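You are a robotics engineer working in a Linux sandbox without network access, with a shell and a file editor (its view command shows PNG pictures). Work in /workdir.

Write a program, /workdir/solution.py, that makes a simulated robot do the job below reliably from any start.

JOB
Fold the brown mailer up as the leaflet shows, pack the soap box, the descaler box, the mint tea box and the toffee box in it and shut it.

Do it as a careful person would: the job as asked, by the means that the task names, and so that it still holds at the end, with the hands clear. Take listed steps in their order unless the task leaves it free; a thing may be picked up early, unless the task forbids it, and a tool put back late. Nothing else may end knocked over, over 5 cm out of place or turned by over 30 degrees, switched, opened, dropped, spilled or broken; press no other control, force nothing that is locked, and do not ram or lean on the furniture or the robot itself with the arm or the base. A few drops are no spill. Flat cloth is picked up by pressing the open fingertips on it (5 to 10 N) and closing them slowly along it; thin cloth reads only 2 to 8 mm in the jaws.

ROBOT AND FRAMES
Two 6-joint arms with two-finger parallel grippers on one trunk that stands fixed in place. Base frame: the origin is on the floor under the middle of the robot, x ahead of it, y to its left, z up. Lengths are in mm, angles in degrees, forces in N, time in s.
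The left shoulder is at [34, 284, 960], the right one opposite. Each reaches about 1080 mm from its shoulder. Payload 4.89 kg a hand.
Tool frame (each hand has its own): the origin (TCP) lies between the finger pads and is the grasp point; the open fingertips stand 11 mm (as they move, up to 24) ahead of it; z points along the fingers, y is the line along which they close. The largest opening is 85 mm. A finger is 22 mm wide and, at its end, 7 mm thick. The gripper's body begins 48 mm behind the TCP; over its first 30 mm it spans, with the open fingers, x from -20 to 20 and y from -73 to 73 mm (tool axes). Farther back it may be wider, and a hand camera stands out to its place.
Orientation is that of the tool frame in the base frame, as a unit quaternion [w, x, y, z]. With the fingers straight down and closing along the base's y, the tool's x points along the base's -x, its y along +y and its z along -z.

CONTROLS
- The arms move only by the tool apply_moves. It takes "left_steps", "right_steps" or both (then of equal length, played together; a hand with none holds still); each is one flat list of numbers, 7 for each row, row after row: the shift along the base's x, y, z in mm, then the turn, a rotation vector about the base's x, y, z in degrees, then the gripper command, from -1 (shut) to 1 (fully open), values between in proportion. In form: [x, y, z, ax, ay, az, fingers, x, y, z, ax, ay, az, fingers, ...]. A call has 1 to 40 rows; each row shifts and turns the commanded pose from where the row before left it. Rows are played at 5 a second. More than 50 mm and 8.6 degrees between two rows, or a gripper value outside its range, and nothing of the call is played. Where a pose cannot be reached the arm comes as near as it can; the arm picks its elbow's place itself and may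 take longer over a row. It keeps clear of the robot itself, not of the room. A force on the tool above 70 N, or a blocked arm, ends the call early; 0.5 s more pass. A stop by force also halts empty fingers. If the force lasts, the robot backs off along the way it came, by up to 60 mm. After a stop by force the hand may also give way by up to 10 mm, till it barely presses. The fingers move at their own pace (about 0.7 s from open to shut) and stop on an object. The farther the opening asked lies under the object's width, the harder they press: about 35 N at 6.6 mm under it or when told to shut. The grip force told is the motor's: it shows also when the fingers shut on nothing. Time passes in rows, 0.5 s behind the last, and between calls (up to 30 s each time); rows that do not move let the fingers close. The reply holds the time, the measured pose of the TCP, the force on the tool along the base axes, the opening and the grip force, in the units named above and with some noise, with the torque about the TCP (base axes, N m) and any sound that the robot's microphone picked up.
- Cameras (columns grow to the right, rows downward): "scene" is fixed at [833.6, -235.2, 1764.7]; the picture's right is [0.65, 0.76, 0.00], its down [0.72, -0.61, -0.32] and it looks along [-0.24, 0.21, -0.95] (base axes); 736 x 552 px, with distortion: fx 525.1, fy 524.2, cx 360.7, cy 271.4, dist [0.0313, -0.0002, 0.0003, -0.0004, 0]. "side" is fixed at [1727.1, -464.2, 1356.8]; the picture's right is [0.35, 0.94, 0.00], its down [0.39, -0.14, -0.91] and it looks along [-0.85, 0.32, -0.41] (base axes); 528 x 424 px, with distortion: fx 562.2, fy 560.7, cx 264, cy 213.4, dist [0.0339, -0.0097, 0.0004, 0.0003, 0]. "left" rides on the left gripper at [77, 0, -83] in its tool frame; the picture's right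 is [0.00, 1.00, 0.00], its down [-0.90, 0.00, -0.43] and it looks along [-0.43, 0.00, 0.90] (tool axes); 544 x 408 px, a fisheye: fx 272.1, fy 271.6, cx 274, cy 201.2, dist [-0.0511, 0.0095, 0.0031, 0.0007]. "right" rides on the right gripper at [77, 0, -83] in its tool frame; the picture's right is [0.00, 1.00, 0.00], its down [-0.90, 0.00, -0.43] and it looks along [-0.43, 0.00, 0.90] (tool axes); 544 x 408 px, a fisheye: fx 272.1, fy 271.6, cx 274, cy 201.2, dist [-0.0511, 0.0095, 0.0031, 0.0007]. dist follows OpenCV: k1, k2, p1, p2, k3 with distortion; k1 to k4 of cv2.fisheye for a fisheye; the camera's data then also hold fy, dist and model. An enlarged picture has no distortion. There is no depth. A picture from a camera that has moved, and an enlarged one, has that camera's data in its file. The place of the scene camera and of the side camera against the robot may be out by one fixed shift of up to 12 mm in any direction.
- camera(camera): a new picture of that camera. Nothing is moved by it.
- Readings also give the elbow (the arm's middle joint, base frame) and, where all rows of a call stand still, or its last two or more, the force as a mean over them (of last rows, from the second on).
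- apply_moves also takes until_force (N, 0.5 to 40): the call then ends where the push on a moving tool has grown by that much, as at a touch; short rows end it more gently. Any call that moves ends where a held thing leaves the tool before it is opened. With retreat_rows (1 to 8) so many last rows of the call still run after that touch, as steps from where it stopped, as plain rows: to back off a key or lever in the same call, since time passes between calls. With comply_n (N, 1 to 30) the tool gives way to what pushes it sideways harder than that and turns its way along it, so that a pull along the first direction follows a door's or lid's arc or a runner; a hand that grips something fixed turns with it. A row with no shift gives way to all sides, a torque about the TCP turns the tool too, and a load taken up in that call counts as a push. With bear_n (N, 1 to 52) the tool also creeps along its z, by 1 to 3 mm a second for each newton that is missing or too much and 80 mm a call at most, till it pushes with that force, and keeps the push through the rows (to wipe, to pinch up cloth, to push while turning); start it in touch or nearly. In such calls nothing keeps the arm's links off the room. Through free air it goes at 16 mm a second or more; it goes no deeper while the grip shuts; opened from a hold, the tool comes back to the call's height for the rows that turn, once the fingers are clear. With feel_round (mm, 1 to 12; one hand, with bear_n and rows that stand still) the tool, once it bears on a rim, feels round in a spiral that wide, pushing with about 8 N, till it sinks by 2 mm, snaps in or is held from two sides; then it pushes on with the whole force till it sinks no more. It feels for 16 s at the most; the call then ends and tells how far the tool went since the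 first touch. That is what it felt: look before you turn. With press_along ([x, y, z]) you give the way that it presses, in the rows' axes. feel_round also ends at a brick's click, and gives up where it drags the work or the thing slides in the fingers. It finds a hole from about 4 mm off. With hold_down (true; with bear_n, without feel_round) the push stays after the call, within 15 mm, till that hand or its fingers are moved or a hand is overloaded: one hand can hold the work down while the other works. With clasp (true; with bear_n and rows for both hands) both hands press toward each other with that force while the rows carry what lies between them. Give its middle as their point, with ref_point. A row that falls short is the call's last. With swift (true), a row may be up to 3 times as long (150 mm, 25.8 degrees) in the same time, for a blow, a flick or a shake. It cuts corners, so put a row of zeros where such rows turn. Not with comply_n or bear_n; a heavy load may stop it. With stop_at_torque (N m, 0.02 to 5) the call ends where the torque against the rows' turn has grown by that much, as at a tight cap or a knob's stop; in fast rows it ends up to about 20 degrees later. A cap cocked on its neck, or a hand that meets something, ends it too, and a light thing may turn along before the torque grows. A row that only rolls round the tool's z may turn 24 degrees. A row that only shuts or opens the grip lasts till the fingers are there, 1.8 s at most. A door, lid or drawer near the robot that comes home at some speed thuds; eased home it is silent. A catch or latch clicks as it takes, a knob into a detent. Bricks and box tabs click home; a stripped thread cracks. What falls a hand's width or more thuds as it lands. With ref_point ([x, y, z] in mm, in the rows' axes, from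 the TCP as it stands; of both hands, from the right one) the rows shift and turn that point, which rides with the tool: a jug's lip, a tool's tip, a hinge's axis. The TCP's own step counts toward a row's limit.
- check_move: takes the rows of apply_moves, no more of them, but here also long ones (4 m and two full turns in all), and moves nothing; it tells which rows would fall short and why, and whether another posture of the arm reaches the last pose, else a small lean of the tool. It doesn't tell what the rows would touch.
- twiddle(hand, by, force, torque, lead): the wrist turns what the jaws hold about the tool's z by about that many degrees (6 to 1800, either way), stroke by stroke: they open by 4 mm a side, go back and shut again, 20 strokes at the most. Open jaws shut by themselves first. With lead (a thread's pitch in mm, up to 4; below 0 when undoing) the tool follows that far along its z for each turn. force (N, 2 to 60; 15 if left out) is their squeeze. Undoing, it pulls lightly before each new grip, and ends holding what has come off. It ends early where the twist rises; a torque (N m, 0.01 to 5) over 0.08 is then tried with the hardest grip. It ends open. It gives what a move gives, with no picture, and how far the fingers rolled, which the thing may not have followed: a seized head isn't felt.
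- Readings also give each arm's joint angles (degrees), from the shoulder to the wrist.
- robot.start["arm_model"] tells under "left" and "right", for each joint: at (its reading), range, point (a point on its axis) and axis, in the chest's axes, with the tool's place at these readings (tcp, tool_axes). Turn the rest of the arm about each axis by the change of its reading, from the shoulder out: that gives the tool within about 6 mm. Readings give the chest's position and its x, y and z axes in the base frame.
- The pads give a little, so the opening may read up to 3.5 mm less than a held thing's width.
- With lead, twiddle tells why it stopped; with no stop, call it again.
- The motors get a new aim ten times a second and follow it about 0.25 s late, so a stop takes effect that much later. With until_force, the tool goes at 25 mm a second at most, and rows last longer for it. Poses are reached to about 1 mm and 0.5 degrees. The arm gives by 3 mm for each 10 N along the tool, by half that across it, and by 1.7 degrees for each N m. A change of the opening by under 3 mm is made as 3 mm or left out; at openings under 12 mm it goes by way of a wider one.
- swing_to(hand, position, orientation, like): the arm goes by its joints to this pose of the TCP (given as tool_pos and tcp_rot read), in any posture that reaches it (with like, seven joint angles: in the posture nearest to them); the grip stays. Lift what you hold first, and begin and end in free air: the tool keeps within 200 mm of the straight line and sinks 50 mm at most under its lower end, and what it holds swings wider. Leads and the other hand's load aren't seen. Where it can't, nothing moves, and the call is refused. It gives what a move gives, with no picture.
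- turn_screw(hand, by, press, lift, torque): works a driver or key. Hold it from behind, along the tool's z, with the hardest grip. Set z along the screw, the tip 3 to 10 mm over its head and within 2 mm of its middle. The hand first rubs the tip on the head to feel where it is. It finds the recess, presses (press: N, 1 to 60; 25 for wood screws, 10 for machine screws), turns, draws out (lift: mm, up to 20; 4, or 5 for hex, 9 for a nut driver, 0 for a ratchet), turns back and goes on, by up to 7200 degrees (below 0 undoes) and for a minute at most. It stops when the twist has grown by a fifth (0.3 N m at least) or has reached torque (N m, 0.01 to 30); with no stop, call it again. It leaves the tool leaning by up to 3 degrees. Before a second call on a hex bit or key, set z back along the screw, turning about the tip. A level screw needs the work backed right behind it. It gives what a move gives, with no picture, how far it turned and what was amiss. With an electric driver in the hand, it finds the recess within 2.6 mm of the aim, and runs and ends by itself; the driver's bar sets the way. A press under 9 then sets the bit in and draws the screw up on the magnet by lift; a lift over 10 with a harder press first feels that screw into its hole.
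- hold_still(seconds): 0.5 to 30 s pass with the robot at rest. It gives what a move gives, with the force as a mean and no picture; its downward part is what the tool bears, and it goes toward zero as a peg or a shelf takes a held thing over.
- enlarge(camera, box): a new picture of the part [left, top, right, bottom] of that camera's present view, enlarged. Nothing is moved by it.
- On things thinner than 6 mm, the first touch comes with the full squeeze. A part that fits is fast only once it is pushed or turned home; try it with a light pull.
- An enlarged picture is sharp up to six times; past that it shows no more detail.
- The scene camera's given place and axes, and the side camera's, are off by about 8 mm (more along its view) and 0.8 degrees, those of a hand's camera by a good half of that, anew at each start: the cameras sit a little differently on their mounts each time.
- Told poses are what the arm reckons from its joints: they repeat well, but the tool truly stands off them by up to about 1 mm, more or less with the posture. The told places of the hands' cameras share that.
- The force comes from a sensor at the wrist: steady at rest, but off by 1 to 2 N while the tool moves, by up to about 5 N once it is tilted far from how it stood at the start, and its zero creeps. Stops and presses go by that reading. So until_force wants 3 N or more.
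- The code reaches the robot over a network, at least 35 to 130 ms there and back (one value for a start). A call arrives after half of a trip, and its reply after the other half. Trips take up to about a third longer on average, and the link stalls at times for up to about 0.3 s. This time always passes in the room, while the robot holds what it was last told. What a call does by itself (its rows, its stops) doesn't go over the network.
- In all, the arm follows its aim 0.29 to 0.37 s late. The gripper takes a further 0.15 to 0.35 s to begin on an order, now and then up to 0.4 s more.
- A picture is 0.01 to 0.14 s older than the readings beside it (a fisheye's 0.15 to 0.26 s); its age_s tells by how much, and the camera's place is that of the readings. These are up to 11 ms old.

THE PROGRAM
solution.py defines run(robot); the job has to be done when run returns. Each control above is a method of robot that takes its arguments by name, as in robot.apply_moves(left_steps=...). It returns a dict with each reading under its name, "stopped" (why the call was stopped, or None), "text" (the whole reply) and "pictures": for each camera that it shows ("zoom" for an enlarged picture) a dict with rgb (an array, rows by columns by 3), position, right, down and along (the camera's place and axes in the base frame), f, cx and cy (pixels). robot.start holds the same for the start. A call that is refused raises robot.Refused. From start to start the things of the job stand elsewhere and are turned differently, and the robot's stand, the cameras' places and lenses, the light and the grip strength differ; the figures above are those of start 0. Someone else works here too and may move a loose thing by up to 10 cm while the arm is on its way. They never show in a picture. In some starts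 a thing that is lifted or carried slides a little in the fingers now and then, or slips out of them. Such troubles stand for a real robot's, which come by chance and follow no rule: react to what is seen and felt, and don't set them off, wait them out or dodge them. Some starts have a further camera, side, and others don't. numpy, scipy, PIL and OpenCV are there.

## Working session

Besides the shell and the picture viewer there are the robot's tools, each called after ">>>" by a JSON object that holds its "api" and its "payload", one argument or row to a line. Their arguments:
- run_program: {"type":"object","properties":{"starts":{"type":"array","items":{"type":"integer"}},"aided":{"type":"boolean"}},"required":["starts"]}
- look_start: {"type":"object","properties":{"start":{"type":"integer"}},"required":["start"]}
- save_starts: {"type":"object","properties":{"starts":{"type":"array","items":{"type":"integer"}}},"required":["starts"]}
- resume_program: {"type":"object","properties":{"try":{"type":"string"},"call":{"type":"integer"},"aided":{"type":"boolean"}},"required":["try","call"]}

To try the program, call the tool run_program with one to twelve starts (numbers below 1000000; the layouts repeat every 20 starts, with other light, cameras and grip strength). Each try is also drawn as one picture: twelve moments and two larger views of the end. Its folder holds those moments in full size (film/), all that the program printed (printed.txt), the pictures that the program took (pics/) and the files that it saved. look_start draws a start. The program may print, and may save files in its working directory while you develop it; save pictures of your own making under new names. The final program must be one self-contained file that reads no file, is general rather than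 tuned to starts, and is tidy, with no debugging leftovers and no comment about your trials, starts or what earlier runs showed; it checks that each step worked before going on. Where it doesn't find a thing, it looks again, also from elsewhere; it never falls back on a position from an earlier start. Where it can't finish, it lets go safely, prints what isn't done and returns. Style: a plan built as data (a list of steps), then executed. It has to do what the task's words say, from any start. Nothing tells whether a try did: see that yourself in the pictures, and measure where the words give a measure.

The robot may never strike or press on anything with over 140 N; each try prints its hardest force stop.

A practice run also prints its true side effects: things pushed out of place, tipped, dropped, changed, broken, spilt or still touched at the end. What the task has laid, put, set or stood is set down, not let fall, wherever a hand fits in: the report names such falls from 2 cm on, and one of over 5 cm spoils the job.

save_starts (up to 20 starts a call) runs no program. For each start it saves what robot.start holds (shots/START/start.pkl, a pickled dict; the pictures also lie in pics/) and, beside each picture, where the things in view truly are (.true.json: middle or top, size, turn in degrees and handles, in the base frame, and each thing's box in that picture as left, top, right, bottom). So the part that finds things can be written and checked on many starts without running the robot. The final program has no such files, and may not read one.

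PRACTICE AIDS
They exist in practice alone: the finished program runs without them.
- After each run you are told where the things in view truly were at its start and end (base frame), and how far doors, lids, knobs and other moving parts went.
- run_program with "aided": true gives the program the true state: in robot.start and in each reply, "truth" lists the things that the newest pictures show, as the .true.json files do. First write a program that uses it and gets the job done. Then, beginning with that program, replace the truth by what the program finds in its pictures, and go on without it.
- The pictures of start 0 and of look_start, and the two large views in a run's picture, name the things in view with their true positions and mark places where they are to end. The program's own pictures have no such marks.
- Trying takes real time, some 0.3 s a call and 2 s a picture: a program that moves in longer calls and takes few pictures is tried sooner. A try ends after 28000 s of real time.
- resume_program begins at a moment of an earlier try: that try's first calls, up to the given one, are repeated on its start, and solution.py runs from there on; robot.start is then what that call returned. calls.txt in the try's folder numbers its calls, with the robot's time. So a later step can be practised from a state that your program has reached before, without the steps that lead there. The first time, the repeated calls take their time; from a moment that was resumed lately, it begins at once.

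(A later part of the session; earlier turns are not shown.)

View /workdir/mine/ends063.png

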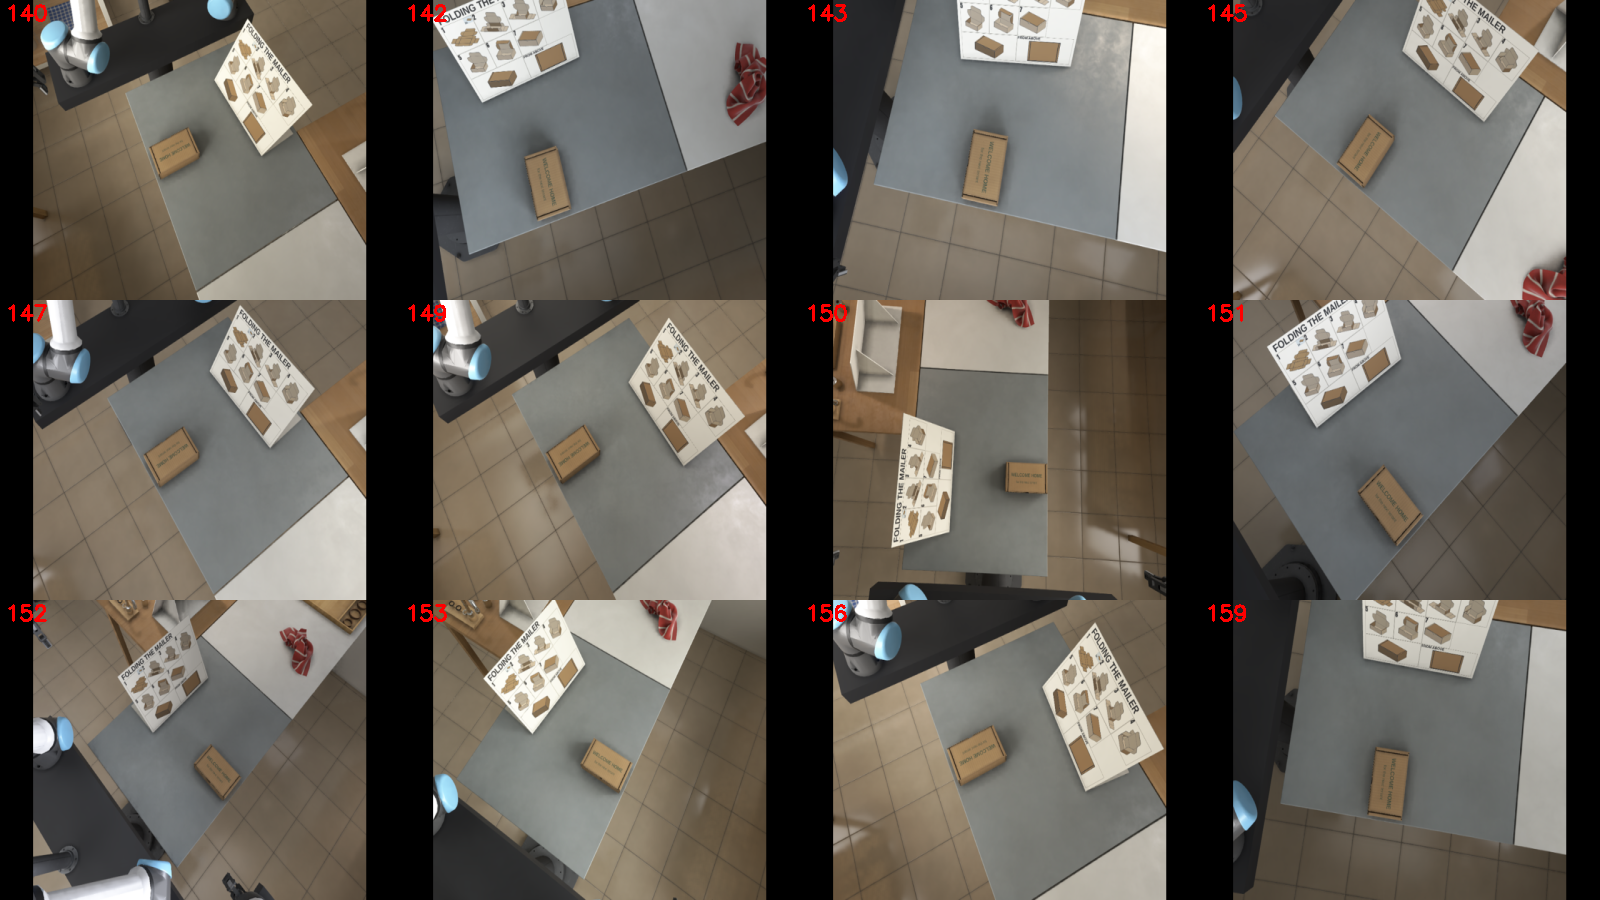

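>>> {"api": "run_program", "payload": {
  "starts": [141,144,146,148,154,155,157,158,170,171,165,169]
}}

```text
start 141: the program ran to its end; ended at 942 s after 528 calls; force stops 0; side effects: none; picture: runs/064_start141/film.png
truly, at the start (base frame, mm): brown mailer middle [681.0, -97.0, 741.0], turned 35.0 degrees; soap box middle [330.0, -59.0, 749.0], turned -22.0 degrees; brown mailer inside top [679.0, -94.0, 743.0], turned 35.0 degrees; descaler box middle [420.0, 142.0, 748.0], turned -25.0 degrees; mint tea box middle [997.0, -136.0, 749.0], turned -43.0 degrees; toffee box middle [809.0, 192.0, 748.0], turned -21.0 degrees; leaflet middle [582.0, 346.0, 873.0], turned 1.0 degrees; brown mailer tuck flap middle [530.0, 117.0, 741.0], turned to -0.0 degrees (shut 90.0, open 0.0); brown mailer lid middle [579.0, 48.0, 741.0], turned to -0.0 degrees (shut 90.0, open 0.0); brown mailer left inner wall middle [521.0, -210.0, 741.0], turned to 0.0 degrees (shut 90.0, open 0.0); brown mailer right lid wing middle [668.0, 112.0, 741.0], turned to 0.0 degrees (shut 90.0, open 0.0); brown mailer left wall top middle [548.0, -191.0, 741.0], turned to 0.0 degrees (shut 90.0, open 0.0); brown mailer left outer wall middle [576.0, -171.0, 741.0], turned to -0.0 degrees (shut 90.0, open 0.0); brown mailer left front ear middle [633.0, -239.0, 741.0], turned to -0.0 degrees (shut 90.0, open 0.0); brown mailer left back ear middle [532.0, -95.0, 741.0], turned to 0.0 degrees (shut 90.0, open 0.0); brown mailer left lid wing middle [489.0, -15.0, 741.0], turned to 0.0 degrees (shut 90.0, open 0.0)
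truly, at the end (base frame, mm): brown mailer middle [599.0, -133.0, 741.0], turned -90.0 degrees; soap box middle [626.0, -92.0, 752.0], turned 90.0 degrees; brown mailer inside top [603.0, -133.0, 743.0], turned -90.0 degrees; descaler box middle [627.0, -172.0, 751.0], turned -90.0 degrees; mint tea box middle [575.0, -91.0, 752.0], turned 90.0 degrees; toffee box middle [577.0, -172.0, 751.0], turned -90.0 degrees; leaflet middle [582.0, 346.0, 873.0], turned 1.0 degrees
truly, parts that move: brown mailer tuck flap turns from 90 (shut) to 0 (open) degrees: -0 at the start, -0 to 117.2 on the way, 89.6 at the end; brown mailer lid turns from 90 (shut) to 0 (open) degrees: -0 at the start, -32.2 to 90.1 on the way, 90.1 at the end; brown mailer left inner wall turns from 90 (shut) to 0 (open) degrees: 0 at the start, 0 to 110 on the way, 88.8 at the end; brown mailer right lid wing turns from 90 (shut) to 0 (open) degrees: 0 at the start, 0 to 158 on the way, 93.2 at the end; brown mailer left wall top turns from 90 (shut) to 0 (open) degrees: 0 at the start, -0.9 to 98.4 on the way, 90.5 at the end; brown mailer left outer wall turns from 90 (shut) to 0 (open) degrees: -0 at the start, -0.1 to 90.4 on the way, 89.6 at the end; brown mailer left front ear turns from 90 (shut) to 0 (open) degrees: -0 at the start, -22.4 to 154.5 on the way, 89.5 at the end; brown mailer left back ear turns from 90 (shut) to 0 (open) degrees: 0 at the start, -18.7 to 148.8 on the way, 89.5 at the end
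Trying to pack the descaler box: the descaler box is not in the jaws
The mailer is folded, packed and shut.

start 144: the program ran to its end; ended at 1091 s after 583 calls; force stops 0; side effects: none; picture: runs/064_start144/film.png
truly, at the start (base frame, mm): brown mailer middle [694.0, -76.0, 741.0], turned 14.0 degrees; soap box middle [371.0, -41.0, 749.0], turned -128.0 degrees; brown mailer inside top [693.0, -72.0, 743.0], turned 14.0 degrees; descaler box middle [467.0, 12.0, 748.0], turned -18.0 degrees; mint tea box middle [889.0, 85.0, 749.0], turned -74.0 degrees; toffee box middle [986.0, 129.0, 748.0], turned -45.0 degrees; brown mailer left front ear middle [598.0, -191.0, 741.0], turned to -0.0 degrees (shut 90.0, open 0.0); brown mailer left outer wall middle [569.0, -107.0, 741.0], turned to -0.0 degrees (shut 90.0, open 0.0); brown mailer left wall top middle [536.0, -115.0, 741.0], turned to 0.0 degrees (shut 90.0, open 0.0); brown mailer front wall middle [716.0, -162.0, 741.0], turned to 0.0 degrees (shut 90.0, open 0.0); brown mailer left inner wall middle [504.0, -123.0, 741.0], turned to 0.0 degrees (shut 90.0, open 0.0); leaflet middle [645.0, 394.0, 873.0], turned -2.0 degrees; brown mailer left back ear middle [555.0, -19.0, 741.0], turned to 0.0 degrees (shut 90.0, open 0.0); brown mailer back wall middle [673.0, 11.0, 741.0], turned to -0.0 degrees (shut 90.0, open 0.0); brown mailer right front ear middle [833.0, -132.0, 741.0], turned to -0.0 degrees (shut 90.0, open 0.0); brown mailer tuck flap middle [631.0, 178.0, 741.0], turned to -0.0 degrees (shut 90.0, open 0.0)
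truly, at the end (base frame, mm): brown mailer middle [599.0, -80.0, 741.0], turned -91.0 degrees; soap box middle [627.0, -38.0, 752.0], turned 89.0 degrees; brown mailer inside top [603.0, -80.0, 743.0], turned -91.0 degrees; descaler box middle [625.0, -119.0, 751.0], turned 91.0 degrees; mint tea box middle [577.0, -39.0, 753.0], turned -90.0 degrees; toffee box middle [577.0, -119.0, 751.0], turned 90.0 degrees; leaflet middle [645.0, 394.0, 873.0], turned -2.0 degrees
truly, parts that move: brown mailer left front ear turns from 90 (shut) to 0 (open) degrees: -0 at the start, -23.7 to 153.3 on the way, 89.5 at the end; brown mailer left outer wall turns from 90 (shut) to 0 (open) degrees: -0 at the start, -0.8 to 90.4 on the way, 89.5 at the end; brown mailer left wall top turns from 90 (shut) to 0 (open) degrees: 0 at the start, -0.9 to 97.8 on the way, 90 at the end; brown mailer front wall turns from 90 (shut) to 0 (open) degrees: 0 at the start, 0 to 144.9 on the way, 89.3 at the end; brown mailer left inner wall turns from 90 (shut) to 0 (open) degrees: 0 at the start, 0 to 110.1 on the way, 89.3 at the end; brown mailer left back ear turns from 90 (shut) to 0 (open) degrees: 0 at the start, -18.7 to 149 on the way, 89.5 at the end; brown mailer back wall turns from 90 (shut) to 0 (open) degrees: -0 at the start, -0 to 144.4 on the way, 90.5 at the end; brown mailer right front ear turns from 90 (shut) to 0 (open) degrees: -0 at the start, -23.7 to 153 on the way, 89.5 at the end
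Trying to roll the right inner wall over and lock it: the side wall is not in the jaws
Trying to pack the toffee box: the toffee box is not in the jaws
The mailer is folded, packed and shut.

start 146: the program ran to its end; ended at 286 s after 159 calls; force stops 0; side effects: none; picture: runs/064_start146/film.png
truly, at the start (base frame, mm): brown mailer middle [732.0, 11.0, 741.0], turned 53.0 degrees; soap box middle [382.0, -87.0, 749.0], turned 98.0 degrees; brown mailer inside top [729.0, 13.0, 743.0], turned 53.0 degrees; descaler box middle [421.0, 19.0, 748.0], turned 146.0 degrees; mint tea box middle [898.0, 255.0, 749.0], turned -147.0 degrees; toffee box middle [996.0, 48.0, 748.0], turned 28.0 degrees; leaflet middle [590.0, 381.0, 873.0], turned 5.0 degrees; brown mailer right lid wing middle [656.0, 206.0, 741.0], turned to 0.0 degrees (shut 90.0, open 0.0); brown mailer right back ear middle [735.0, 161.0, 741.0], turned to 0.0 degrees (shut 90.0, open 0.0); brown mailer left inner wall middle [614.0, -145.0, 741.0], turned to 0.0 degrees (shut 90.0, open 0.0); brown mailer tuck flap middle [524.0, 169.0, 741.0], turned to -0.0 degrees (shut 90.0, open 0.0); brown mailer lid middle [591.0, 118.0, 741.0], turned to -0.0 degrees (shut 90.0, open 0.0); brown mailer left wall top middle [634.0, -119.0, 741.0], turned to 0.0 degrees (shut 90.0, open 0.0); brown mailer right inner wall middle [851.0, 167.0, 741.0], turned to 0.0 degrees (shut 90.0, open 0.0); brown mailer left outer wall middle [655.0, -92.0, 741.0], turned to -0.0 degrees (shut 90.0, open 0.0); brown mailer right wall top middle [831.0, 141.0, 741.0], turned to 0.0 degrees (shut 90.0, open 0.0)
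truly, at the end (base frame, mm): brown mailer middle [709.0, -157.0, 742.0], turned 40.0 degrees; soap box middle [341.0, -80.0, 749.0], turned 98.0 degrees; brown mailer inside top [706.0, -154.0, 743.0], turned 40.0 degrees; descaler box middle [341.0, 39.0, 748.0], turned 146.0 degrees; mint tea box middle [342.0, 170.0, 749.0], turned -96.0 degrees; toffee box middle [281.0, 262.0, 748.0], turned 88.0 degrees; leaflet middle [590.0, 381.0, 873.0], turned 5.0 degrees
truly, parts that move: brown mailer right lid wing turns from 90 (shut) to 0 (open) degrees: 0 at the start, 0 to 0 on the way, 0 at the end; brown mailer right back ear turns from 90 (shut) to 0 (open) degrees: 0 at the start, 0 to 0.1 on the way, -0 at the end; brown mailer left inner wall turns from 90 (shut) to 0 (open) degrees: 0 at the start, 0 to 0 on the way, -0 at the end; brown mailer tuck flap turns from 90 (shut) to 0 (open) degrees: -0 at the start, -0 to -0 on the way, 0 at the end; brown mailer lid turns from 90 (shut) to 0 (open) degrees: -0 at the start, -0 to -0 on the way, -0 at the end; brown mailer left wall top turns from 90 (shut) to 0 (open) degrees: 0 at the start, 0 to 0 on the way, -0 at the end; brown mailer right inner wall turns from 90 (shut) to 0 (open) degrees: 0 at the start, 0 to 0 on the way, 0 at the end; brown mailer left outer wall turns from 90 (shut) to 0 (open) degrees: -0 at the start, -0 to -0 on the way, -0 at the end
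Trying to fold the front wall up: the mailer is not to be seen as expected
Trying to fold the front wall up: the mailer is not to be seen as expected
Trying to fold the front wall up: the mailer is not to be seen as expected
Trying to fold the front wall up: the mailer is not to be seen as expected
Not done: fold the front wall up; fold the back wall up; fold the left ears in; fold the right ears in; fold the right outer wall up; fold the left outer wall up; roll the left inner wall over and lock it; roll the right inner wall over and lock it; pack the soap box; pack the descaler box; pack the mint tea box; pack the toffee box; bend the lid's right wing; bend the lid's left wing; bend the tuck flap; shut the lid; draw the hands back

start 148: the program ran to its end; ended at 908 s after 502 calls; force stops 0; side effects: none; picture: runs/064_start148/film.png
truly, at the start (base frame, mm): brown mailer middle [600.0, -48.0, 741.0], turned 0.0 degrees; soap box middle [348.0, 99.0, 749.0], turned 169.0 degrees; brown mailer inside top [600.0, -44.0, 743.0], turned 0.0 degrees; descaler box middle [375.0, -150.0, 748.0], turned -174.0 degrees; mint tea box middle [787.0, 141.0, 749.0], turned 79.0 degrees; toffee box middle [959.0, -9.0, 748.0], turned -88.0 degrees; brown mailer front wall middle [599.0, -137.0, 741.0], turned to 0.0 degrees (shut 90.0, open 0.0); leaflet middle [644.0, 370.0, 873.0], turned -4.0 degrees; brown mailer left front ear middle [478.0, -135.0, 741.0], turned to -0.0 degrees (shut 90.0, open 0.0); brown mailer right front ear middle [721.0, -136.0, 741.0], turned to -0.0 degrees (shut 90.0, open 0.0); brown mailer tuck flap middle [601.0, 214.0, 741.0], turned to -0.0 degrees (shut 90.0, open 0.0); brown mailer lid middle [601.0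, 130.0, 741.0], turned to -0.0 degrees (shut 90.0, open 0.0); brown mailer left lid wing middle [491.0, 131.0, 741.0], turned to 0.0 degrees (shut 90.0, open 0.0); brown mailer right lid wing middle [710.0, 130.0, 741.0], turned to 0.0 degrees (shut 90.0, open 0.0); brown mailer back wall middle [600.0, 42.0, 741.0], turned to -0.0 degrees (shut 90.0, open 0.0); brown mailer left outer wall middle [471.0, -47.0, 741.0], turned to -0.0 degrees (shut 90.0, open 0.0)
truly, at the end (base frame, mm): brown mailer middle [597.0, -85.0, 741.0], turned -89.0 degrees; soap box middle [626.0, -44.0, 752.0], turned -90.0 degrees; brown mailer inside top [601.0, -85.0, 743.0], turned -89.0 degrees; descaler box middle [628.0, -125.0, 751.0], turned 90.0 degrees; mint tea box middle [575.0, -45.0, 752.0], turned -90.0 degrees; toffee box middle [578.0, -124.0, 751.0], turned 91.0 degrees; leaflet middle [644.0, 370.0, 873.0], turned -4.0 degrees
truly, parts that move: brown mailer front wall turns from 90 (shut) to 0 (open) degrees: 0 at the start, 0 to 143.6 on the way, 89.3 at the end; brown mailer left front ear turns from 90 (shut) to 0 (open) degrees: -0 at the start, -20.3 to 152.8 on the way, 89.5 at the end; brown mailer right front ear turns from 90 (shut) to 0 (open) degrees: -0 at the start, -20.3 to 155.8 on the way, 89.5 at the end; brown mailer tuck flap turns from 90 (shut) to 0 (open) degrees: -0 at the start, -0 to 116.9 on the way, 89.8 at the end; brown mailer lid turns from 90 (shut) to 0 (open) degrees: -0 at the start, -34.1 to 89.8 on the way, 89.8 at the end; brown mailer left lid wing turns from 90 (shut) to 0 (open) degrees: 0 at the start, 0 to 159.1 on the way, 94.1 at the end; brown mailer right lid wing turns from 90 (shut) to 0 (open) degrees: 0 at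 the start, 0 to 157.6 on the way, 93.1 at the end; brown mailer back wall turns from 90 (shut) to 0 (open) degrees: -0 at the start, -0 to 145.9 on the way, 90.3 at the end
The mailer is folded, packed and shut.

start 154: the program ran to its end; ended at 913 s after 503 calls; force stops 0; side effects: none; picture: runs/064_start154/film.png
truly, at the start (base frame, mm): brown mailer middle [649.0, -125.0, 741.0], turned -12.0 degrees; soap box middle [326.0, 112.0, 749.0], turned 175.0 degrees; brown mailer inside top [650.0, -121.0, 743.0], turned -12.0 degrees; descaler box middle [515.0, 133.0, 748.0], turned 95.0 degrees; mint tea box middle [979.0, -124.0, 749.0], turned 102.0 degrees; toffee box middle [940.0, 43.0, 748.0], turned 25.0 degrees; brown mailer front wall middle [630.0, -212.0, 741.0], turned to 0.0 degrees (shut 90.0, open 0.0); leaflet middle [582.0, 340.0, 873.0], turned 0.0 degrees; brown mailer right front ear middle [749.0, -237.0, 741.0], turned to -0.0 degrees (shut 90.0, open 0.0); brown mailer left front ear middle [512.0, -186.0, 741.0], turned to -0.0 degrees (shut 90.0, open 0.0); brown mailer left lid wing middle [579.0, 72.0, 741.0], turned to 0.0 degrees (shut 90.0, open 0.0); brown mailer right outer wall middle [775.0, -152.0, 741.0], turned to -0.0 degrees (shut 90.0, open 0.0); brown mailer tuck flap middle [704.0, 131.0, 741.0], turned to -0.0 degrees (shut 90.0, open 0.0); brown mailer left back ear middle [549.0, -14.0, 741.0], turned to 0.0 degrees (shut 90.0, open 0.0); brown mailer lid middle [686.0, 48.0, 741.0], turned to -0.0 degrees (shut 90.0, open 0.0); brown mailer left outer wall middle [523.0, -98.0, 741.0], turned to -0.0 degrees (shut 90.0, open 0.0)
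truly, at the end (base frame, mm): brown mailer middle [598.0, -140.0, 741.0], turned -91.0 degrees; soap box middle [627.0, -98.0, 752.0], turned -92.0 degrees; brown mailer inside top [602.0, -140.0, 743.0], turned -91.0 degrees; descaler box middle [625.0, -179.0, 751.0], turned -91.0 degrees; mint tea box middle [575.0, -98.0, 752.0], turned 90.0 degrees; toffee box middle [577.0, -178.0, 751.0], turned -91.0 degrees; leaflet middle [582.0, 340.0, 873.0], turned 0.0 degrees
truly, parts that move: brown mailer front wall turns from 90 (shut) to 0 (open) degrees: 0 at the start, 0 to 144.6 on the way, 89.3 at the end; brown mailer right front ear turns from 90 (shut) to 0 (open) degrees: -0 at the start, -22.9 to 149.6 on the way, 89.5 at the end; brown mailer left front ear turns from 90 (shut) to 0 (open) degrees: -0 at the start, -22.9 to 151.1 on the way, 89.5 at the end; brown mailer left lid wing turns from 90 (shut) to 0 (open) degrees: 0 at the start, 0 to 159.9 on the way, 94.9 at the end; brown mailer right outer wall turns from 90 (shut) to 0 (open) degrees: -0 at the start, -2 to 90.4 on the way, 89.5 at the end; brown mailer tuck flap turns from 90 (shut) to 0 (open) degrees: -0 at the start, -0 to 115.8 on the way, 89.9 at the end; brown mailer left back ear turns from 90 (shut) to 0 (open) degrees: 0 at the start, -23.3 to 149.9 on the way, 89.5 at the end; brown mailer lid turns from 90 (shut) to 0 (open) degrees: -0 at the start, -34.6 to 89.7 on the way, 89.7 at the end
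The mailer is folded, packed and shut.

start 155: the program ran to its end; ended at 923 s after 518 calls; force stops 0; side effects: none; picture: runs/064_start155/film.png
truly, at the start (base frame, mm): brown mailer middle [594.0, -103.0, 741.0], turned -8.0 degrees; soap box middle [427.0, 129.0, 749.0], turned 32.0 degrees; brown mailer inside top [595.0, -99.0, 743.0], turned -8.0 degrees; descaler box middle [278.0, -99.0, 748.0], turned 69.0 degrees; mint tea box middle [969.0, -142.0, 749.0], turned 171.0 degrees; toffee box middle [893.0, 63.0, 748.0], turned -83.0 degrees; leaflet middle [577.0, 334.0, 873.0], turned 4.0 degrees; brown mailer left lid wing middle [511.0, 90.0, 741.0], turned to 0.0 degrees (shut 90.0, open 0.0); brown mailer tuck flap middle [632.0, 156.0, 741.0], turned to -0.0 degrees (shut 90.0, open 0.0); brown mailer lid middle [620.0, 73.0, 741.0], turned to -0.0 degrees (shut 90.0, open 0.0); brown mailer right front ear middle [702.0, -207.0, 741.0], turned to -0.0 degrees (shut 90.0, open 0.0); brown mailer front wall middle [582.0, -191.0, 741.0], turned to 0.0 degrees (shut 90.0, open 0.0); brown mailer left back ear middle [487.0, 2.0, 741.0], turned to 0.0 degrees (shut 90.0, open 0.0); brown mailer back wall middle [607.0, -14.0, 741.0], turned to -0.0 degrees (shut 90.0, open 0.0); brown mailer right outer wall middle [722.0, -121.0, 741.0], turned to -0.0 degrees (shut 90.0, open 0.0); brown mailer right wall top middle [756.0, -126.0, 741.0], turned to 0.0 degrees (shut 90.0, open 0.0)
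truly, at the end (base frame, mm): brown mailer middle [594.0, -135.0, 741.0], turned -91.0 degrees; soap box middle [623.0, -93.0, 752.0], turned -91.0 degrees; brown mailer inside top [598.0, -135.0, 743.0], turned -91.0 degrees; descaler box middle [622.0, -174.0, 751.0], turned -90.0 degrees; mint tea box middle [572.0, -93.0, 752.0], turned -90.0 degrees; toffee box middle [575.0, -173.0, 751.0], turned -90.0 degrees; leaflet middle [577.0, 334.0, 873.0], turned 4.0 degrees
truly, parts that move: brown mailer left lid wing turns from 90 (shut) to 0 (open) degrees: 0 at the start, 0 to 159 on the way, 93.9 at the end; brown mailer tuck flap turns from 90 (shut) to 0 (open) degrees: -0 at the start, -0 to 115.3 on the way, 89.2 at the end; brown mailer lid turns from 90 (shut) to 0 (open) degrees: -0 at the start, -33 to 90.4 on the way, 90.4 at the end; brown mailer right front ear turns from 90 (shut) to 0 (open) degrees: -0 at the start, -21.2 to 157.7 on the way, 89.5 at the end; brown mailer front wall turns from 90 (shut) to 0 (open) degrees: 0 at the start, 0 to 144 on the way, 89.4 at the end; brown mailer left back ear turns from 90 (shut) to 0 (open) degrees: 0 at the start, -20.7 to 149.1 on the way, 89.5 at the end; brown mailer back wall turns from 90 (shut) to 0 (open) degrees: -0 at the start, -0 to 145.2 on the way, 89.8 at the end; brown mailer right outer wall turns from 90 (shut) to 0 (open) degrees: -0 at the start, -2 to 90.4 on the way, 89.5 at the end
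Trying to roll the right inner wall over and lock it: the side wall is not in the jaws
The mailer is folded, packed and shut.

start 157: the program ran to its end; ended at 1031 s after 543 calls; force stops 0; side effects: none; picture: runs/064_start157/film.png
truly, at the start (base frame, mm): brown mailer middle [604.0, 20.0, 741.0], turned 37.0 degrees; soap box middle [298.0, 27.0, 749.0], turned -129.0 degrees; brown mailer inside top [601.0, 24.0, 743.0], turned 37.0 degrees; descaler box middle [339.0, 279.0, 748.0], turned -124.0 degrees; mint tea box middle [868.0, 55.0, 749.0], turned 13.0 degrees; toffee box middle [941.0, 167.0, 748.0], turned 124.0 degrees; brown mailer left front ear middle [559.0, -122.0, 741.0], turned to -0.0 degrees (shut 90.0, open 0.0); leaflet middle [710.0, 387.0, 873.0], turned 0.0 degrees; brown mailer front wall middle [657.0, -51.0, 741.0], turned to 0.0 degrees (shut 90.0, open 0.0); brown mailer left outer wall middle [500.0, -56.0, 741.0], turned to -0.0 degrees (shut 90.0, open 0.0); brown mailer left wall top middle [473.0, -76.0, 741.0], turned to 0.0 degrees (shut 90.0, open 0.0); brown mailer left inner wall middle [446.0, -96.0, 741.0], turned to 0.0 degrees (shut 90.0, open 0.0); brown mailer right front ear middle [754.0, 22.0, 741.0], turned to -0.0 degrees (shut 90.0, open 0.0); brown mailer left back ear middle [454.0, 19.0, 741.0], turned to 0.0 degrees (shut 90.0, open 0.0); brown mailer right lid wing middle [586.0, 229.0, 741.0], turned to 0.0 degrees (shut 90.0, open 0.0); brown mailer back wall middle [550.0, 93.0, 741.0], turned to -0.0 degrees (shut 90.0, open 0.0)
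truly, at the end (base frame, mm): brown mailer middle [598.0, -83.0, 741.0], turned -90.0 degrees; soap box middle [627.0, -42.0, 752.0], turned 89.0 degrees; brown mailer inside top [602.0, -83.0, 743.0], turned -90.0 degrees; descaler box middle [624.0, -122.0, 751.0], turned -91.0 degrees; mint tea box middle [576.0, -40.0, 752.0], turned -90.0 degrees; toffee box middle [577.0, -121.0, 751.0], turned -91.0 degrees
truly, parts that move: brown mailer left front ear turns from 90 (shut) to 0 (open) degrees: -0 at the start, -22.3 to 153 on the way, 89.5 at the end; brown mailer front wall turns from 90 (shut) to 0 (open) degrees: 0 at the start, 0 to 144.4 on the way, 89.3 at the end; brown mailer left outer wall turns from 90 (shut) to 0 (open) degrees: -0 at the start, -0.2 to 90.4 on the way, 89.6 at the end; brown mailer left wall top turns from 90 (shut) to 0 (open) degrees: 0 at the start, -0.9 to 98.2 on the way, 92.6 at the end; brown mailer left inner wall turns from 90 (shut) to 0 (open) degrees: 0 at the start, 0 to 110.3 on the way, 86.8 at the end; brown mailer right front ear turns from 90 (shut) to 0 (open) degrees: -0 at the start, -22.3 to 154.3 on the way, 89.5 at the end; brown mailer left back ear turns from 90 (shut) to 0 (open) degrees: 0 at the start, -22.1 to 149.2 on the way, 89.5 at the end; brown mailer right lid wing turns from 90 (shut) to 0 (open) degrees: 0 at the start, 0 to 159.5 on the way, 94.3 at the end
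Trying to pack the descaler box: the descaler box is not in the jaws
The mailer is folded, packed and shut.

start 158: the program ran to its end; ended at 925 s after 501 calls; force stops 0; side effects: none; picture: runs/064_start158/film.png
truly, at the start (base frame, mm): brown mailer middle [655.0, -78.0, 741.0], turned -16.0 degrees; soap box middle [369.0, 144.0, 749.0], turned 40.0 degrees; brown mailer inside top [656.0, -74.0, 743.0], turned -16.0 degrees; descaler box middle [514.0, 136.0, 748.0], turned 16.0 degrees; mint tea box middle [1025.0, 155.0, 749.0], turned -50.0 degrees; toffee box middle [890.0, 20.0, 748.0], turned 53.0 degrees; leaflet middle [619.0, 365.0, 873.0], turned 6.0 degrees; brown mailer left front ear middle [515.0, -130.0, 741.0], turned to -0.0 degrees (shut 90.0, open 0.0); brown mailer front wall middle [631.0, -164.0, 741.0], turned to 0.0 degrees (shut 90.0, open 0.0); brown mailer tuck flap middle [726.0, 174.0, 741.0], turned to -0.0 degrees (shut 90.0, open 0.0); brown mailer left outer wall middle [531.0, -43.0, 741.0], turned to -0.0 degrees (shut 90.0, open 0.0); brown mailer left wall top middle [498.0, -34.0, 741.0], turned to 0.0 degrees (shut 90.0, open 0.0); brown mailer left lid wing middle [598.0, 123.0, 741.0], turned to 0.0 degrees (shut 90.0, open 0.0); brown mailer left inner wall middle [466.0, -25.0, 741.0], turned to 0.0 degrees (shut 90.0, open 0.0); brown mailer lid middle [703.0, 93.0, 741.0], turned to -0.0 degrees (shut 90.0, open 0.0); brown mailer right front ear middle [748.0, -195.0, 741.0], turned to -0.0 degrees (shut 90.0, open 0.0)
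truly, at the end (base frame, mm): brown mailer middle [597.0, -82.0, 741.0], turned -90.0 degrees; soap box middle [623.0, -42.0, 752.0], turned -90.0 degrees; brown mailer inside top [601.0, -82.0, 743.0], turned -90.0 degrees; descaler box middle [624.0, -123.0, 751.0], turned -90.0 degrees; mint tea box middle [574.0, -42.0, 752.0], turned 90.0 degrees; toffee box middle [575.0, -121.0, 751.0], turned -90.0 degrees; leaflet middle [619.0, 365.0, 873.0], turned 6.0 degrees
truly, parts that move: brown mailer left front ear turns from 90 (shut) to 0 (open) degrees: -0 at the start, -22.8 to 154.5 on the way, 89.5 at the end; brown mailer front wall turns from 90 (shut) to 0 (open) degrees: 0 at the start, 0 to 144.6 on the way, 89.4 at the end; brown mailer tuck flap turns from 90 (shut) to 0 (open) degrees: -0 at the start, -0 to 117.5 on the way, 89.8 at the end; brown mailer left outer wall turns from 90 (shut) to 0 (open) degrees: -0 at the start, -0.1 to 90.4 on the way, 89.6 at the end; brown mailer left wall top turns from 90 (shut) to 0 (open) degrees: 0 at the start, -0.9 to 98.2 on the way, 93 at the end; brown mailer left lid wing turns from 90 (shut) to 0 (open) degrees: 0 at the start, 0 to 159.2 on the way, 94.2 at the end; brown mailer left inner wall turns from 90 (shut) to 0 (open) degrees: 0 at the start, 0 to 110.3 on the way, 86.3 at the end; brown mailer lid turns from 90 (shut) to 0 (open) degrees: -0 at the start, -32.9 to 89.8 on the way, 89.8 at the end
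The mailer is folded, packed and shut.

start 170: the program ran to its end; ended at 974 s after 536 calls; force stops 0; side effects: none; picture: runs/064_start170/film.png
truly, at the start (base frame, mm): brown mailer middle [690.0, -101.0, 741.0], turned -8.0 degrees; soap box middle [282.0, -30.0, 749.0], turned 150.0 degrees; brown mailer inside top [691.0, -97.0, 743.0], turned -8.0 degrees; descaler box middle [472.0, 104.0, 748.0], turned -76.0 degrees; mint tea box middle [867.0, 147.0, 749.0], turned -116.0 degrees; toffee box middle [1005.0, 90.0, 748.0], turned 75.0 degrees; leaflet middle [571.0, 332.0, 873.0], turned 1.0 degrees; brown mailer left front ear middle [558.0, -172.0, 741.0], turned to -0.0 degrees (shut 90.0, open 0.0); brown mailer front wall middle [678.0, -190.0, 741.0], turned to 0.0 degrees (shut 90.0, open 0.0); brown mailer left outer wall middle [562.0, -83.0, 741.0], turned to -0.0 degrees (shut 90.0, open 0.0); brown mailer left lid wing middle [607.0, 91.0, 741.0], turned to 0.0 degrees (shut 90.0, open 0.0); brown mailer left wall top middle [529.0, -78.0, 741.0], turned to 0.0 degrees (shut 90.0, open 0.0); brown mailer tuck flap middle [727.0, 158.0, 741.0], turned to -0.0 degrees (shut 90.0, open 0.0); brown mailer left inner wall middle [496.0, -74.0, 741.0], turned to 0.0 degrees (shut 90.0, open 0.0); brown mailer lid middle [715.0, 75.0, 741.0], turned to -0.0 degrees (shut 90.0, open 0.0); brown mailer right front ear middle [798.0, -205.0, 741.0], turned to -0.0 degrees (shut 90.0, open 0.0)
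truly, at the end (base frame, mm): brown mailer middle [596.0, -137.0, 741.0], turned -90.0 degrees; soap box middle [624.0, -96.0, 752.0], turned -90.0 degrees; brown mailer inside top [600.0, -137.0, 743.0], turned -90.0 degrees; descaler box middle [622.0, -176.0, 751.0], turned 91.0 degrees; mint tea box middle [575.0, -97.0, 752.0], turned 90.0 degrees; toffee box middle [577.0, -176.0, 751.0], turned -90.0 degrees; leaflet middle [571.0, 332.0, 873.0], turned 1.0 degrees
truly, parts that move: brown mailer left front ear turns from 90 (shut) to 0 (open) degrees: -0 at the start, -21.9 to 156.1 on the way, 89.5 at the end; brown mailer front wall turns from 90 (shut) to 0 (open) degrees: 0 at the start, 0 to 144.2 on the way, 89.2 at the end; brown mailer left outer wall turns from 90 (shut) to 0 (open) degrees: -0 at the start, -0.3 to 90.4 on the way, 89.6 at the end; brown mailer left lid wing turns from 90 (shut) to 0 (open) degrees: 0 at the start, 0 to 160 on the way, 94.5 at the end; brown mailer left wall top turns from 90 (shut) to 0 (open) degrees: 0 at the start, -0.9 to 99 on the way, 92.5 at the end; brown mailer tuck flap turns from 90 (shut) to 0 (open) degrees: -0 at the start, -0 to 119.4 on the way, 89.9 at the end; brown mailer left inner wall turns from 90 (shut) to 0 (open) degrees: 0 at the start, 0 to 111 on the way, 86.8 at the end; brown mailer lid turns from 90 (shut) to 0 (open) degrees: -0 at the start, -33.4 to 89.8 on the way, 89.8 at the end
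Trying to put the toffee box ready: the toffee box is not in the jaws
The mailer is folded, packed and shut.

start 171: the program ran to its end; ended at 931 s after 522 calls; force stops 0; side effects: none; picture: runs/064_start171/film.png
truly, at the start (base frame, mm): brown mailer middle [679.0, 73.0, 741.0], turned 149.0 degrees; soap box middle [381.0, -16.0, 749.0], turned -126.0 degrees; brown mailer inside top [677.0, 70.0, 743.0], turned 149.0 degrees; descaler box middle [379.0, 102.0, 748.0], turned 139.0 degrees; mint tea box middle [1063.0, -136.0, 749.0], turned 2.0 degrees; toffee box middle [965.0, -43.0, 748.0], turned -50.0 degrees; leaflet middle [769.0, 327.0, 873.0], turned -3.0 degrees; brown mailer right front ear middle [621.0, 212.0, 741.0], turned to -0.0 degrees (shut 90.0, open 0.0); brown mailer tuck flap middle [543.0, -150.0, 741.0], turned to -0.0 degrees (shut 90.0, open 0.0); brown mailer front wall middle [725.0, 150.0, 741.0], turned to 0.0 degrees (shut 90.0, open 0.0); brown mailer lid middle [587.0, -78.0, 741.0], turned to -0.0 degrees (shut 90.0, open 0.0); brown mailer right outer wall middle [569.0, 140.0, 741.0], turned to -0.0 degrees (shut 90.0, open 0.0); brown mailer right wall top middle [540.0, 158.0, 741.0], turned to 0.0 degrees (shut 90.0, open 0.0); brown mailer right inner wall middle [511.0, 175.0, 741.0], turned to 0.0 degrees (shut 90.0, open 0.0); brown mailer right lid wing middle [493.0, -22.0, 741.0], turned to 0.0 degrees (shut 90.0, open 0.0); brown mailer left lid wing middle [680.0, -136.0, 741.0], turned to 0.0 degrees (shut 90.0, open 0.0)
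truly, at the end (base frame, mm): brown mailer middle [598.0, -135.0, 741.0], turned -90.0 degrees; soap box middle [627.0, -91.0, 752.0], turned 89.0 degrees; brown mailer inside top [602.0, -135.0, 743.0], turned -90.0 degrees; descaler box middle [624.0, -172.0, 751.0], turned 90.0 degrees; mint tea box middle [574.0, -92.0, 752.0], turned -90.0 degrees; toffee box middle [576.0, -172.0, 751.0], turned -90.0 degrees
truly, parts that move: brown mailer right front ear turns from 90 (shut) to 0 (open) degrees: -0 at the start, -27.6 to 154 on the way, 89.5 at the end; brown mailer tuck flap turns from 90 (shut) to 0 (open) degrees: -0 at the start, -0 to 116 on the way, 89.8 at the end; brown mailer front wall turns from 90 (shut) to 0 (open) degrees: 0 at the start, 0 to 146.3 on the way, 89.3 at the end; brown mailer lid turns from 90 (shut) to 0 (open) degrees: -0 at the start, -35.2 to 89.9 on the way, 89.8 at the end; brown mailer right outer wall turns from 90 (shut) to 0 (open) degrees: -0 at the start, -2 to 90.4 on the way, 89.5 at the end; brown mailer right wall top turns from 90 (shut) to 0 (open) degrees: 0 at the start, 0 to 98.3 on the way, 88.4 at the end; brown mailer right inner wall turns from 90 (shut) to 0 (open) degrees: 0 at the start, 0 to 108.9 on the way, 90.9 at the end; brown mailer right lid wing turns from 90 (shut) to 0 (open) degrees: 0 at the start, 0 to 158.4 on the way, 93.2 at the end
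The mailer is folded, packed and shut.

start 165: the program ran to its end; ended at 920 s after 522 calls; force stops 0; side effects: none; picture: runs/064_start165/film.png
truly, at the start (base frame, mm): brown mailer middle [666.0, -83.0, 741.0], turned 7.0 degrees; soap box middle [470.0, 40.0, 749.0], turned -59.0 degrees; brown mailer inside top [666.0, -79.0, 743.0], turned 7.0 degrees; descaler box middle [369.0, -123.0, 748.0], turned 152.0 degrees; mint tea box middle [992.0, -144.0, 749.0], turned -117.0 degrees; toffee box middle [963.0, -20.0, 748.0], turned -101.0 degrees; leaflet middle [710.0, 331.0, 873.0], turned -3.0 degrees; brown mailer tuck flap middle [636.0, 177.0, 741.0], turned to -0.0 degrees (shut 90.0, open 0.0); brown mailer left lid wing middle [537.0, 82.0, 741.0], turned to 0.0 degrees (shut 90.0, open 0.0); brown mailer lid middle [646.0, 94.0, 741.0], turned to -0.0 degrees (shut 90.0, open 0.0); brown mailer left front ear middle [556.0, -184.0, 741.0], turned to -0.0 degrees (shut 90.0, open 0.0); brown mailer front wall middle [676.0, -171.0, 741.0], turned to 0.0 degrees (shut 90.0, open 0.0); brown mailer left back ear middle [536.0, -9.0, 741.0], turned to 0.0 degrees (shut 90.0, open 0.0); brown mailer back wall middle [656.0, 7.0, 741.0], turned to -0.0 degrees (shut 90.0, open 0.0); brown mailer right front ear middle [797.0, -156.0, 741.0], turned to -0.0 degrees (shut 90.0, open 0.0); brown mailer right lid wing middle [755.0, 107.0, 741.0], turned to 0.0 degrees (shut 90.0, open 0.0)
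truly, at the end (base frame, mm): brown mailer middle [599.0, -133.0, 741.0], turned -90.0 degrees; soap box middle [629.0, -93.0, 752.0], turned -90.0 degrees; brown mailer inside top [603.0, -133.0, 743.0], turned -90.0 degrees; descaler box middle [627.0, -173.0, 751.0], turned -89.0 degrees; mint tea box middle [577.0, -94.0, 752.0], turned 90.0 degrees; toffee box middle [579.0, -173.0, 751.0], turned 91.0 degrees
truly, parts that move: brown mailer tuck flap turns from 90 (shut) to 0 (open) degrees: -0 at the start, -0.1 to 116.2 on the way, 89.3 at the end; brown mailer left lid wing turns from 90 (shut) to 0 (open) degrees: 0 at the start, 0 to 161.1 on the way, 95.2 at the end; brown mailer lid turns from 90 (shut) to 0 (open) degrees: -0 at the start, -34.4 to 90.3 on the way, 90.3 at the end; brown mailer left front ear turns from 90 (shut) to 0 (open) degrees: -0 at the start, -23.8 to 155.8 on the way, 89.5 at the end; brown mailer front wall turns from 90 (shut) to 0 (open) degrees: 0 at the start, 0 to 144.9 on the way, 89.2 at the end; brown mailer left back ear turns from 90 (shut) to 0 (open) degrees: 0 at the start, -23.9 to 150.1 on the way, 89.5 at the end; brown mailer back wall turns from 90 (shut) to 0 (open) degrees: -0 at the start, -0 to 146.4 on the way, 90.6 at the end; brown mailer right front ear turns from 90 (shut) to 0 (open) degrees: -0 at the start, -23.8 to 154.6 on the way, 89.5 at the end
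The mailer is folded, packed and shut.

start 169: the program ran to its end; ended at 910 s after 493 calls; force stops 0; side effects: none; picture: runs/064_start169/film.png
truly, at the start (base frame, mm): brown mailer middle [675.0, -66.0, 741.0], turned -20.0 degrees; soap box middle [447.0, -163.0, 749.0], turned 67.0 degrees; brown mailer inside top [677.0, -62.0, 743.0], turned -20.0 degrees; descaler box middle [363.0, 83.0, 748.0], turned -143.0 degrees; mint tea box middle [1002.0, -89.0, 749.0], turned -147.0 degrees; toffee box middle [996.0, 62.0, 748.0], turned -132.0 degrees; leaflet middle [686.0, 348.0, 873.0], turned 0.0 degrees; brown mailer tuck flap middle [766.0, 180.0, 741.0], turned to -0.0 degrees (shut 90.0, open 0.0); brown mailer left lid wing middle [635.0, 140.0, 741.0], turned to 0.0 degrees (shut 90.0, open 0.0); brown mailer front wall middle [644.0, -149.0, 741.0], turned to 0.0 degrees (shut 90.0, open 0.0); brown mailer right front ear middle [758.0, -190.0, 741.0], turned to -0.0 degrees (shut 90.0, open 0.0); brown mailer lid middle [737.0, 101.0, 741.0], turned to -0.0 degrees (shut 90.0, open 0.0); brown mailer left front ear middle [531.0, -106.0, 741.0], turned to -0.0 degrees (shut 90.0, open 0.0); brown mailer left back ear middle [592.0, 59.0, 741.0], turned to 0.0 degrees (shut 90.0, open 0.0); brown mailer back wall middle [707.0, 18.0, 741.0], turned to -0.0 degrees (shut 90.0, open 0.0); brown mailer right lid wing middle [840.0, 64.0, 741.0], turned to 0.0 degrees (shut 90.0, open 0.0)
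truly, at the end (base frame, mm): brown mailer middle [597.0, -135.0, 741.0], turned -90.0 degrees; soap box middle [628.0, -92.0, 752.0], turned -91.0 degrees; brown mailer inside top [601.0, -135.0, 743.0], turned -90.0 degrees; descaler box middle [624.0, -173.0, 751.0], turned 90.0 degrees; mint tea box middle [574.0, -92.0, 752.0], turned 90.0 degrees; toffee box middle [576.0, -172.0, 751.0], turned 90.0 degrees
truly, parts that move: brown mailer tuck flap turns from 90 (shut) to 0 (open) degrees: -0 at the start, -0 to 116.7 on the way, 89.2 at the end; brown mailer left lid wing turns from 90 (shut) to 0 (open) degrees: 0 at the start, 0 to 160.2 on the way, 94.6 at the end; brown mailer front wall turns from 90 (shut) to 0 (open) degrees: 0 at the start, 0 to 143.9 on the way, 89.2 at the end; brown mailer right front ear turns from 90 (shut) to 0 (open) degrees: -0 at the start, -21 to 152 on the way, 89.5 at the end; brown mailer lid turns from 90 (shut) to 0 (open) degrees: -0 at the start, -35.2 to 90.5 on the way, 90.4 at the end; brown mailer left front ear turns from 90 (shut) to 0 (open) degrees: -0 at the start, -21 to 154.1 on the way, 89.5 at the end; brown mailer left back ear turns from 90 (shut) to 0 (open) degrees: 0 at the start, -22.5 to 147.6 on the way, 90 at the end; brown mailer back wall turns from 90 (shut) to 0 (open) degrees: -0 at the start, -0 to 145.9 on the way, 90.6 at the end
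The mailer is folded, packed and shut.
```

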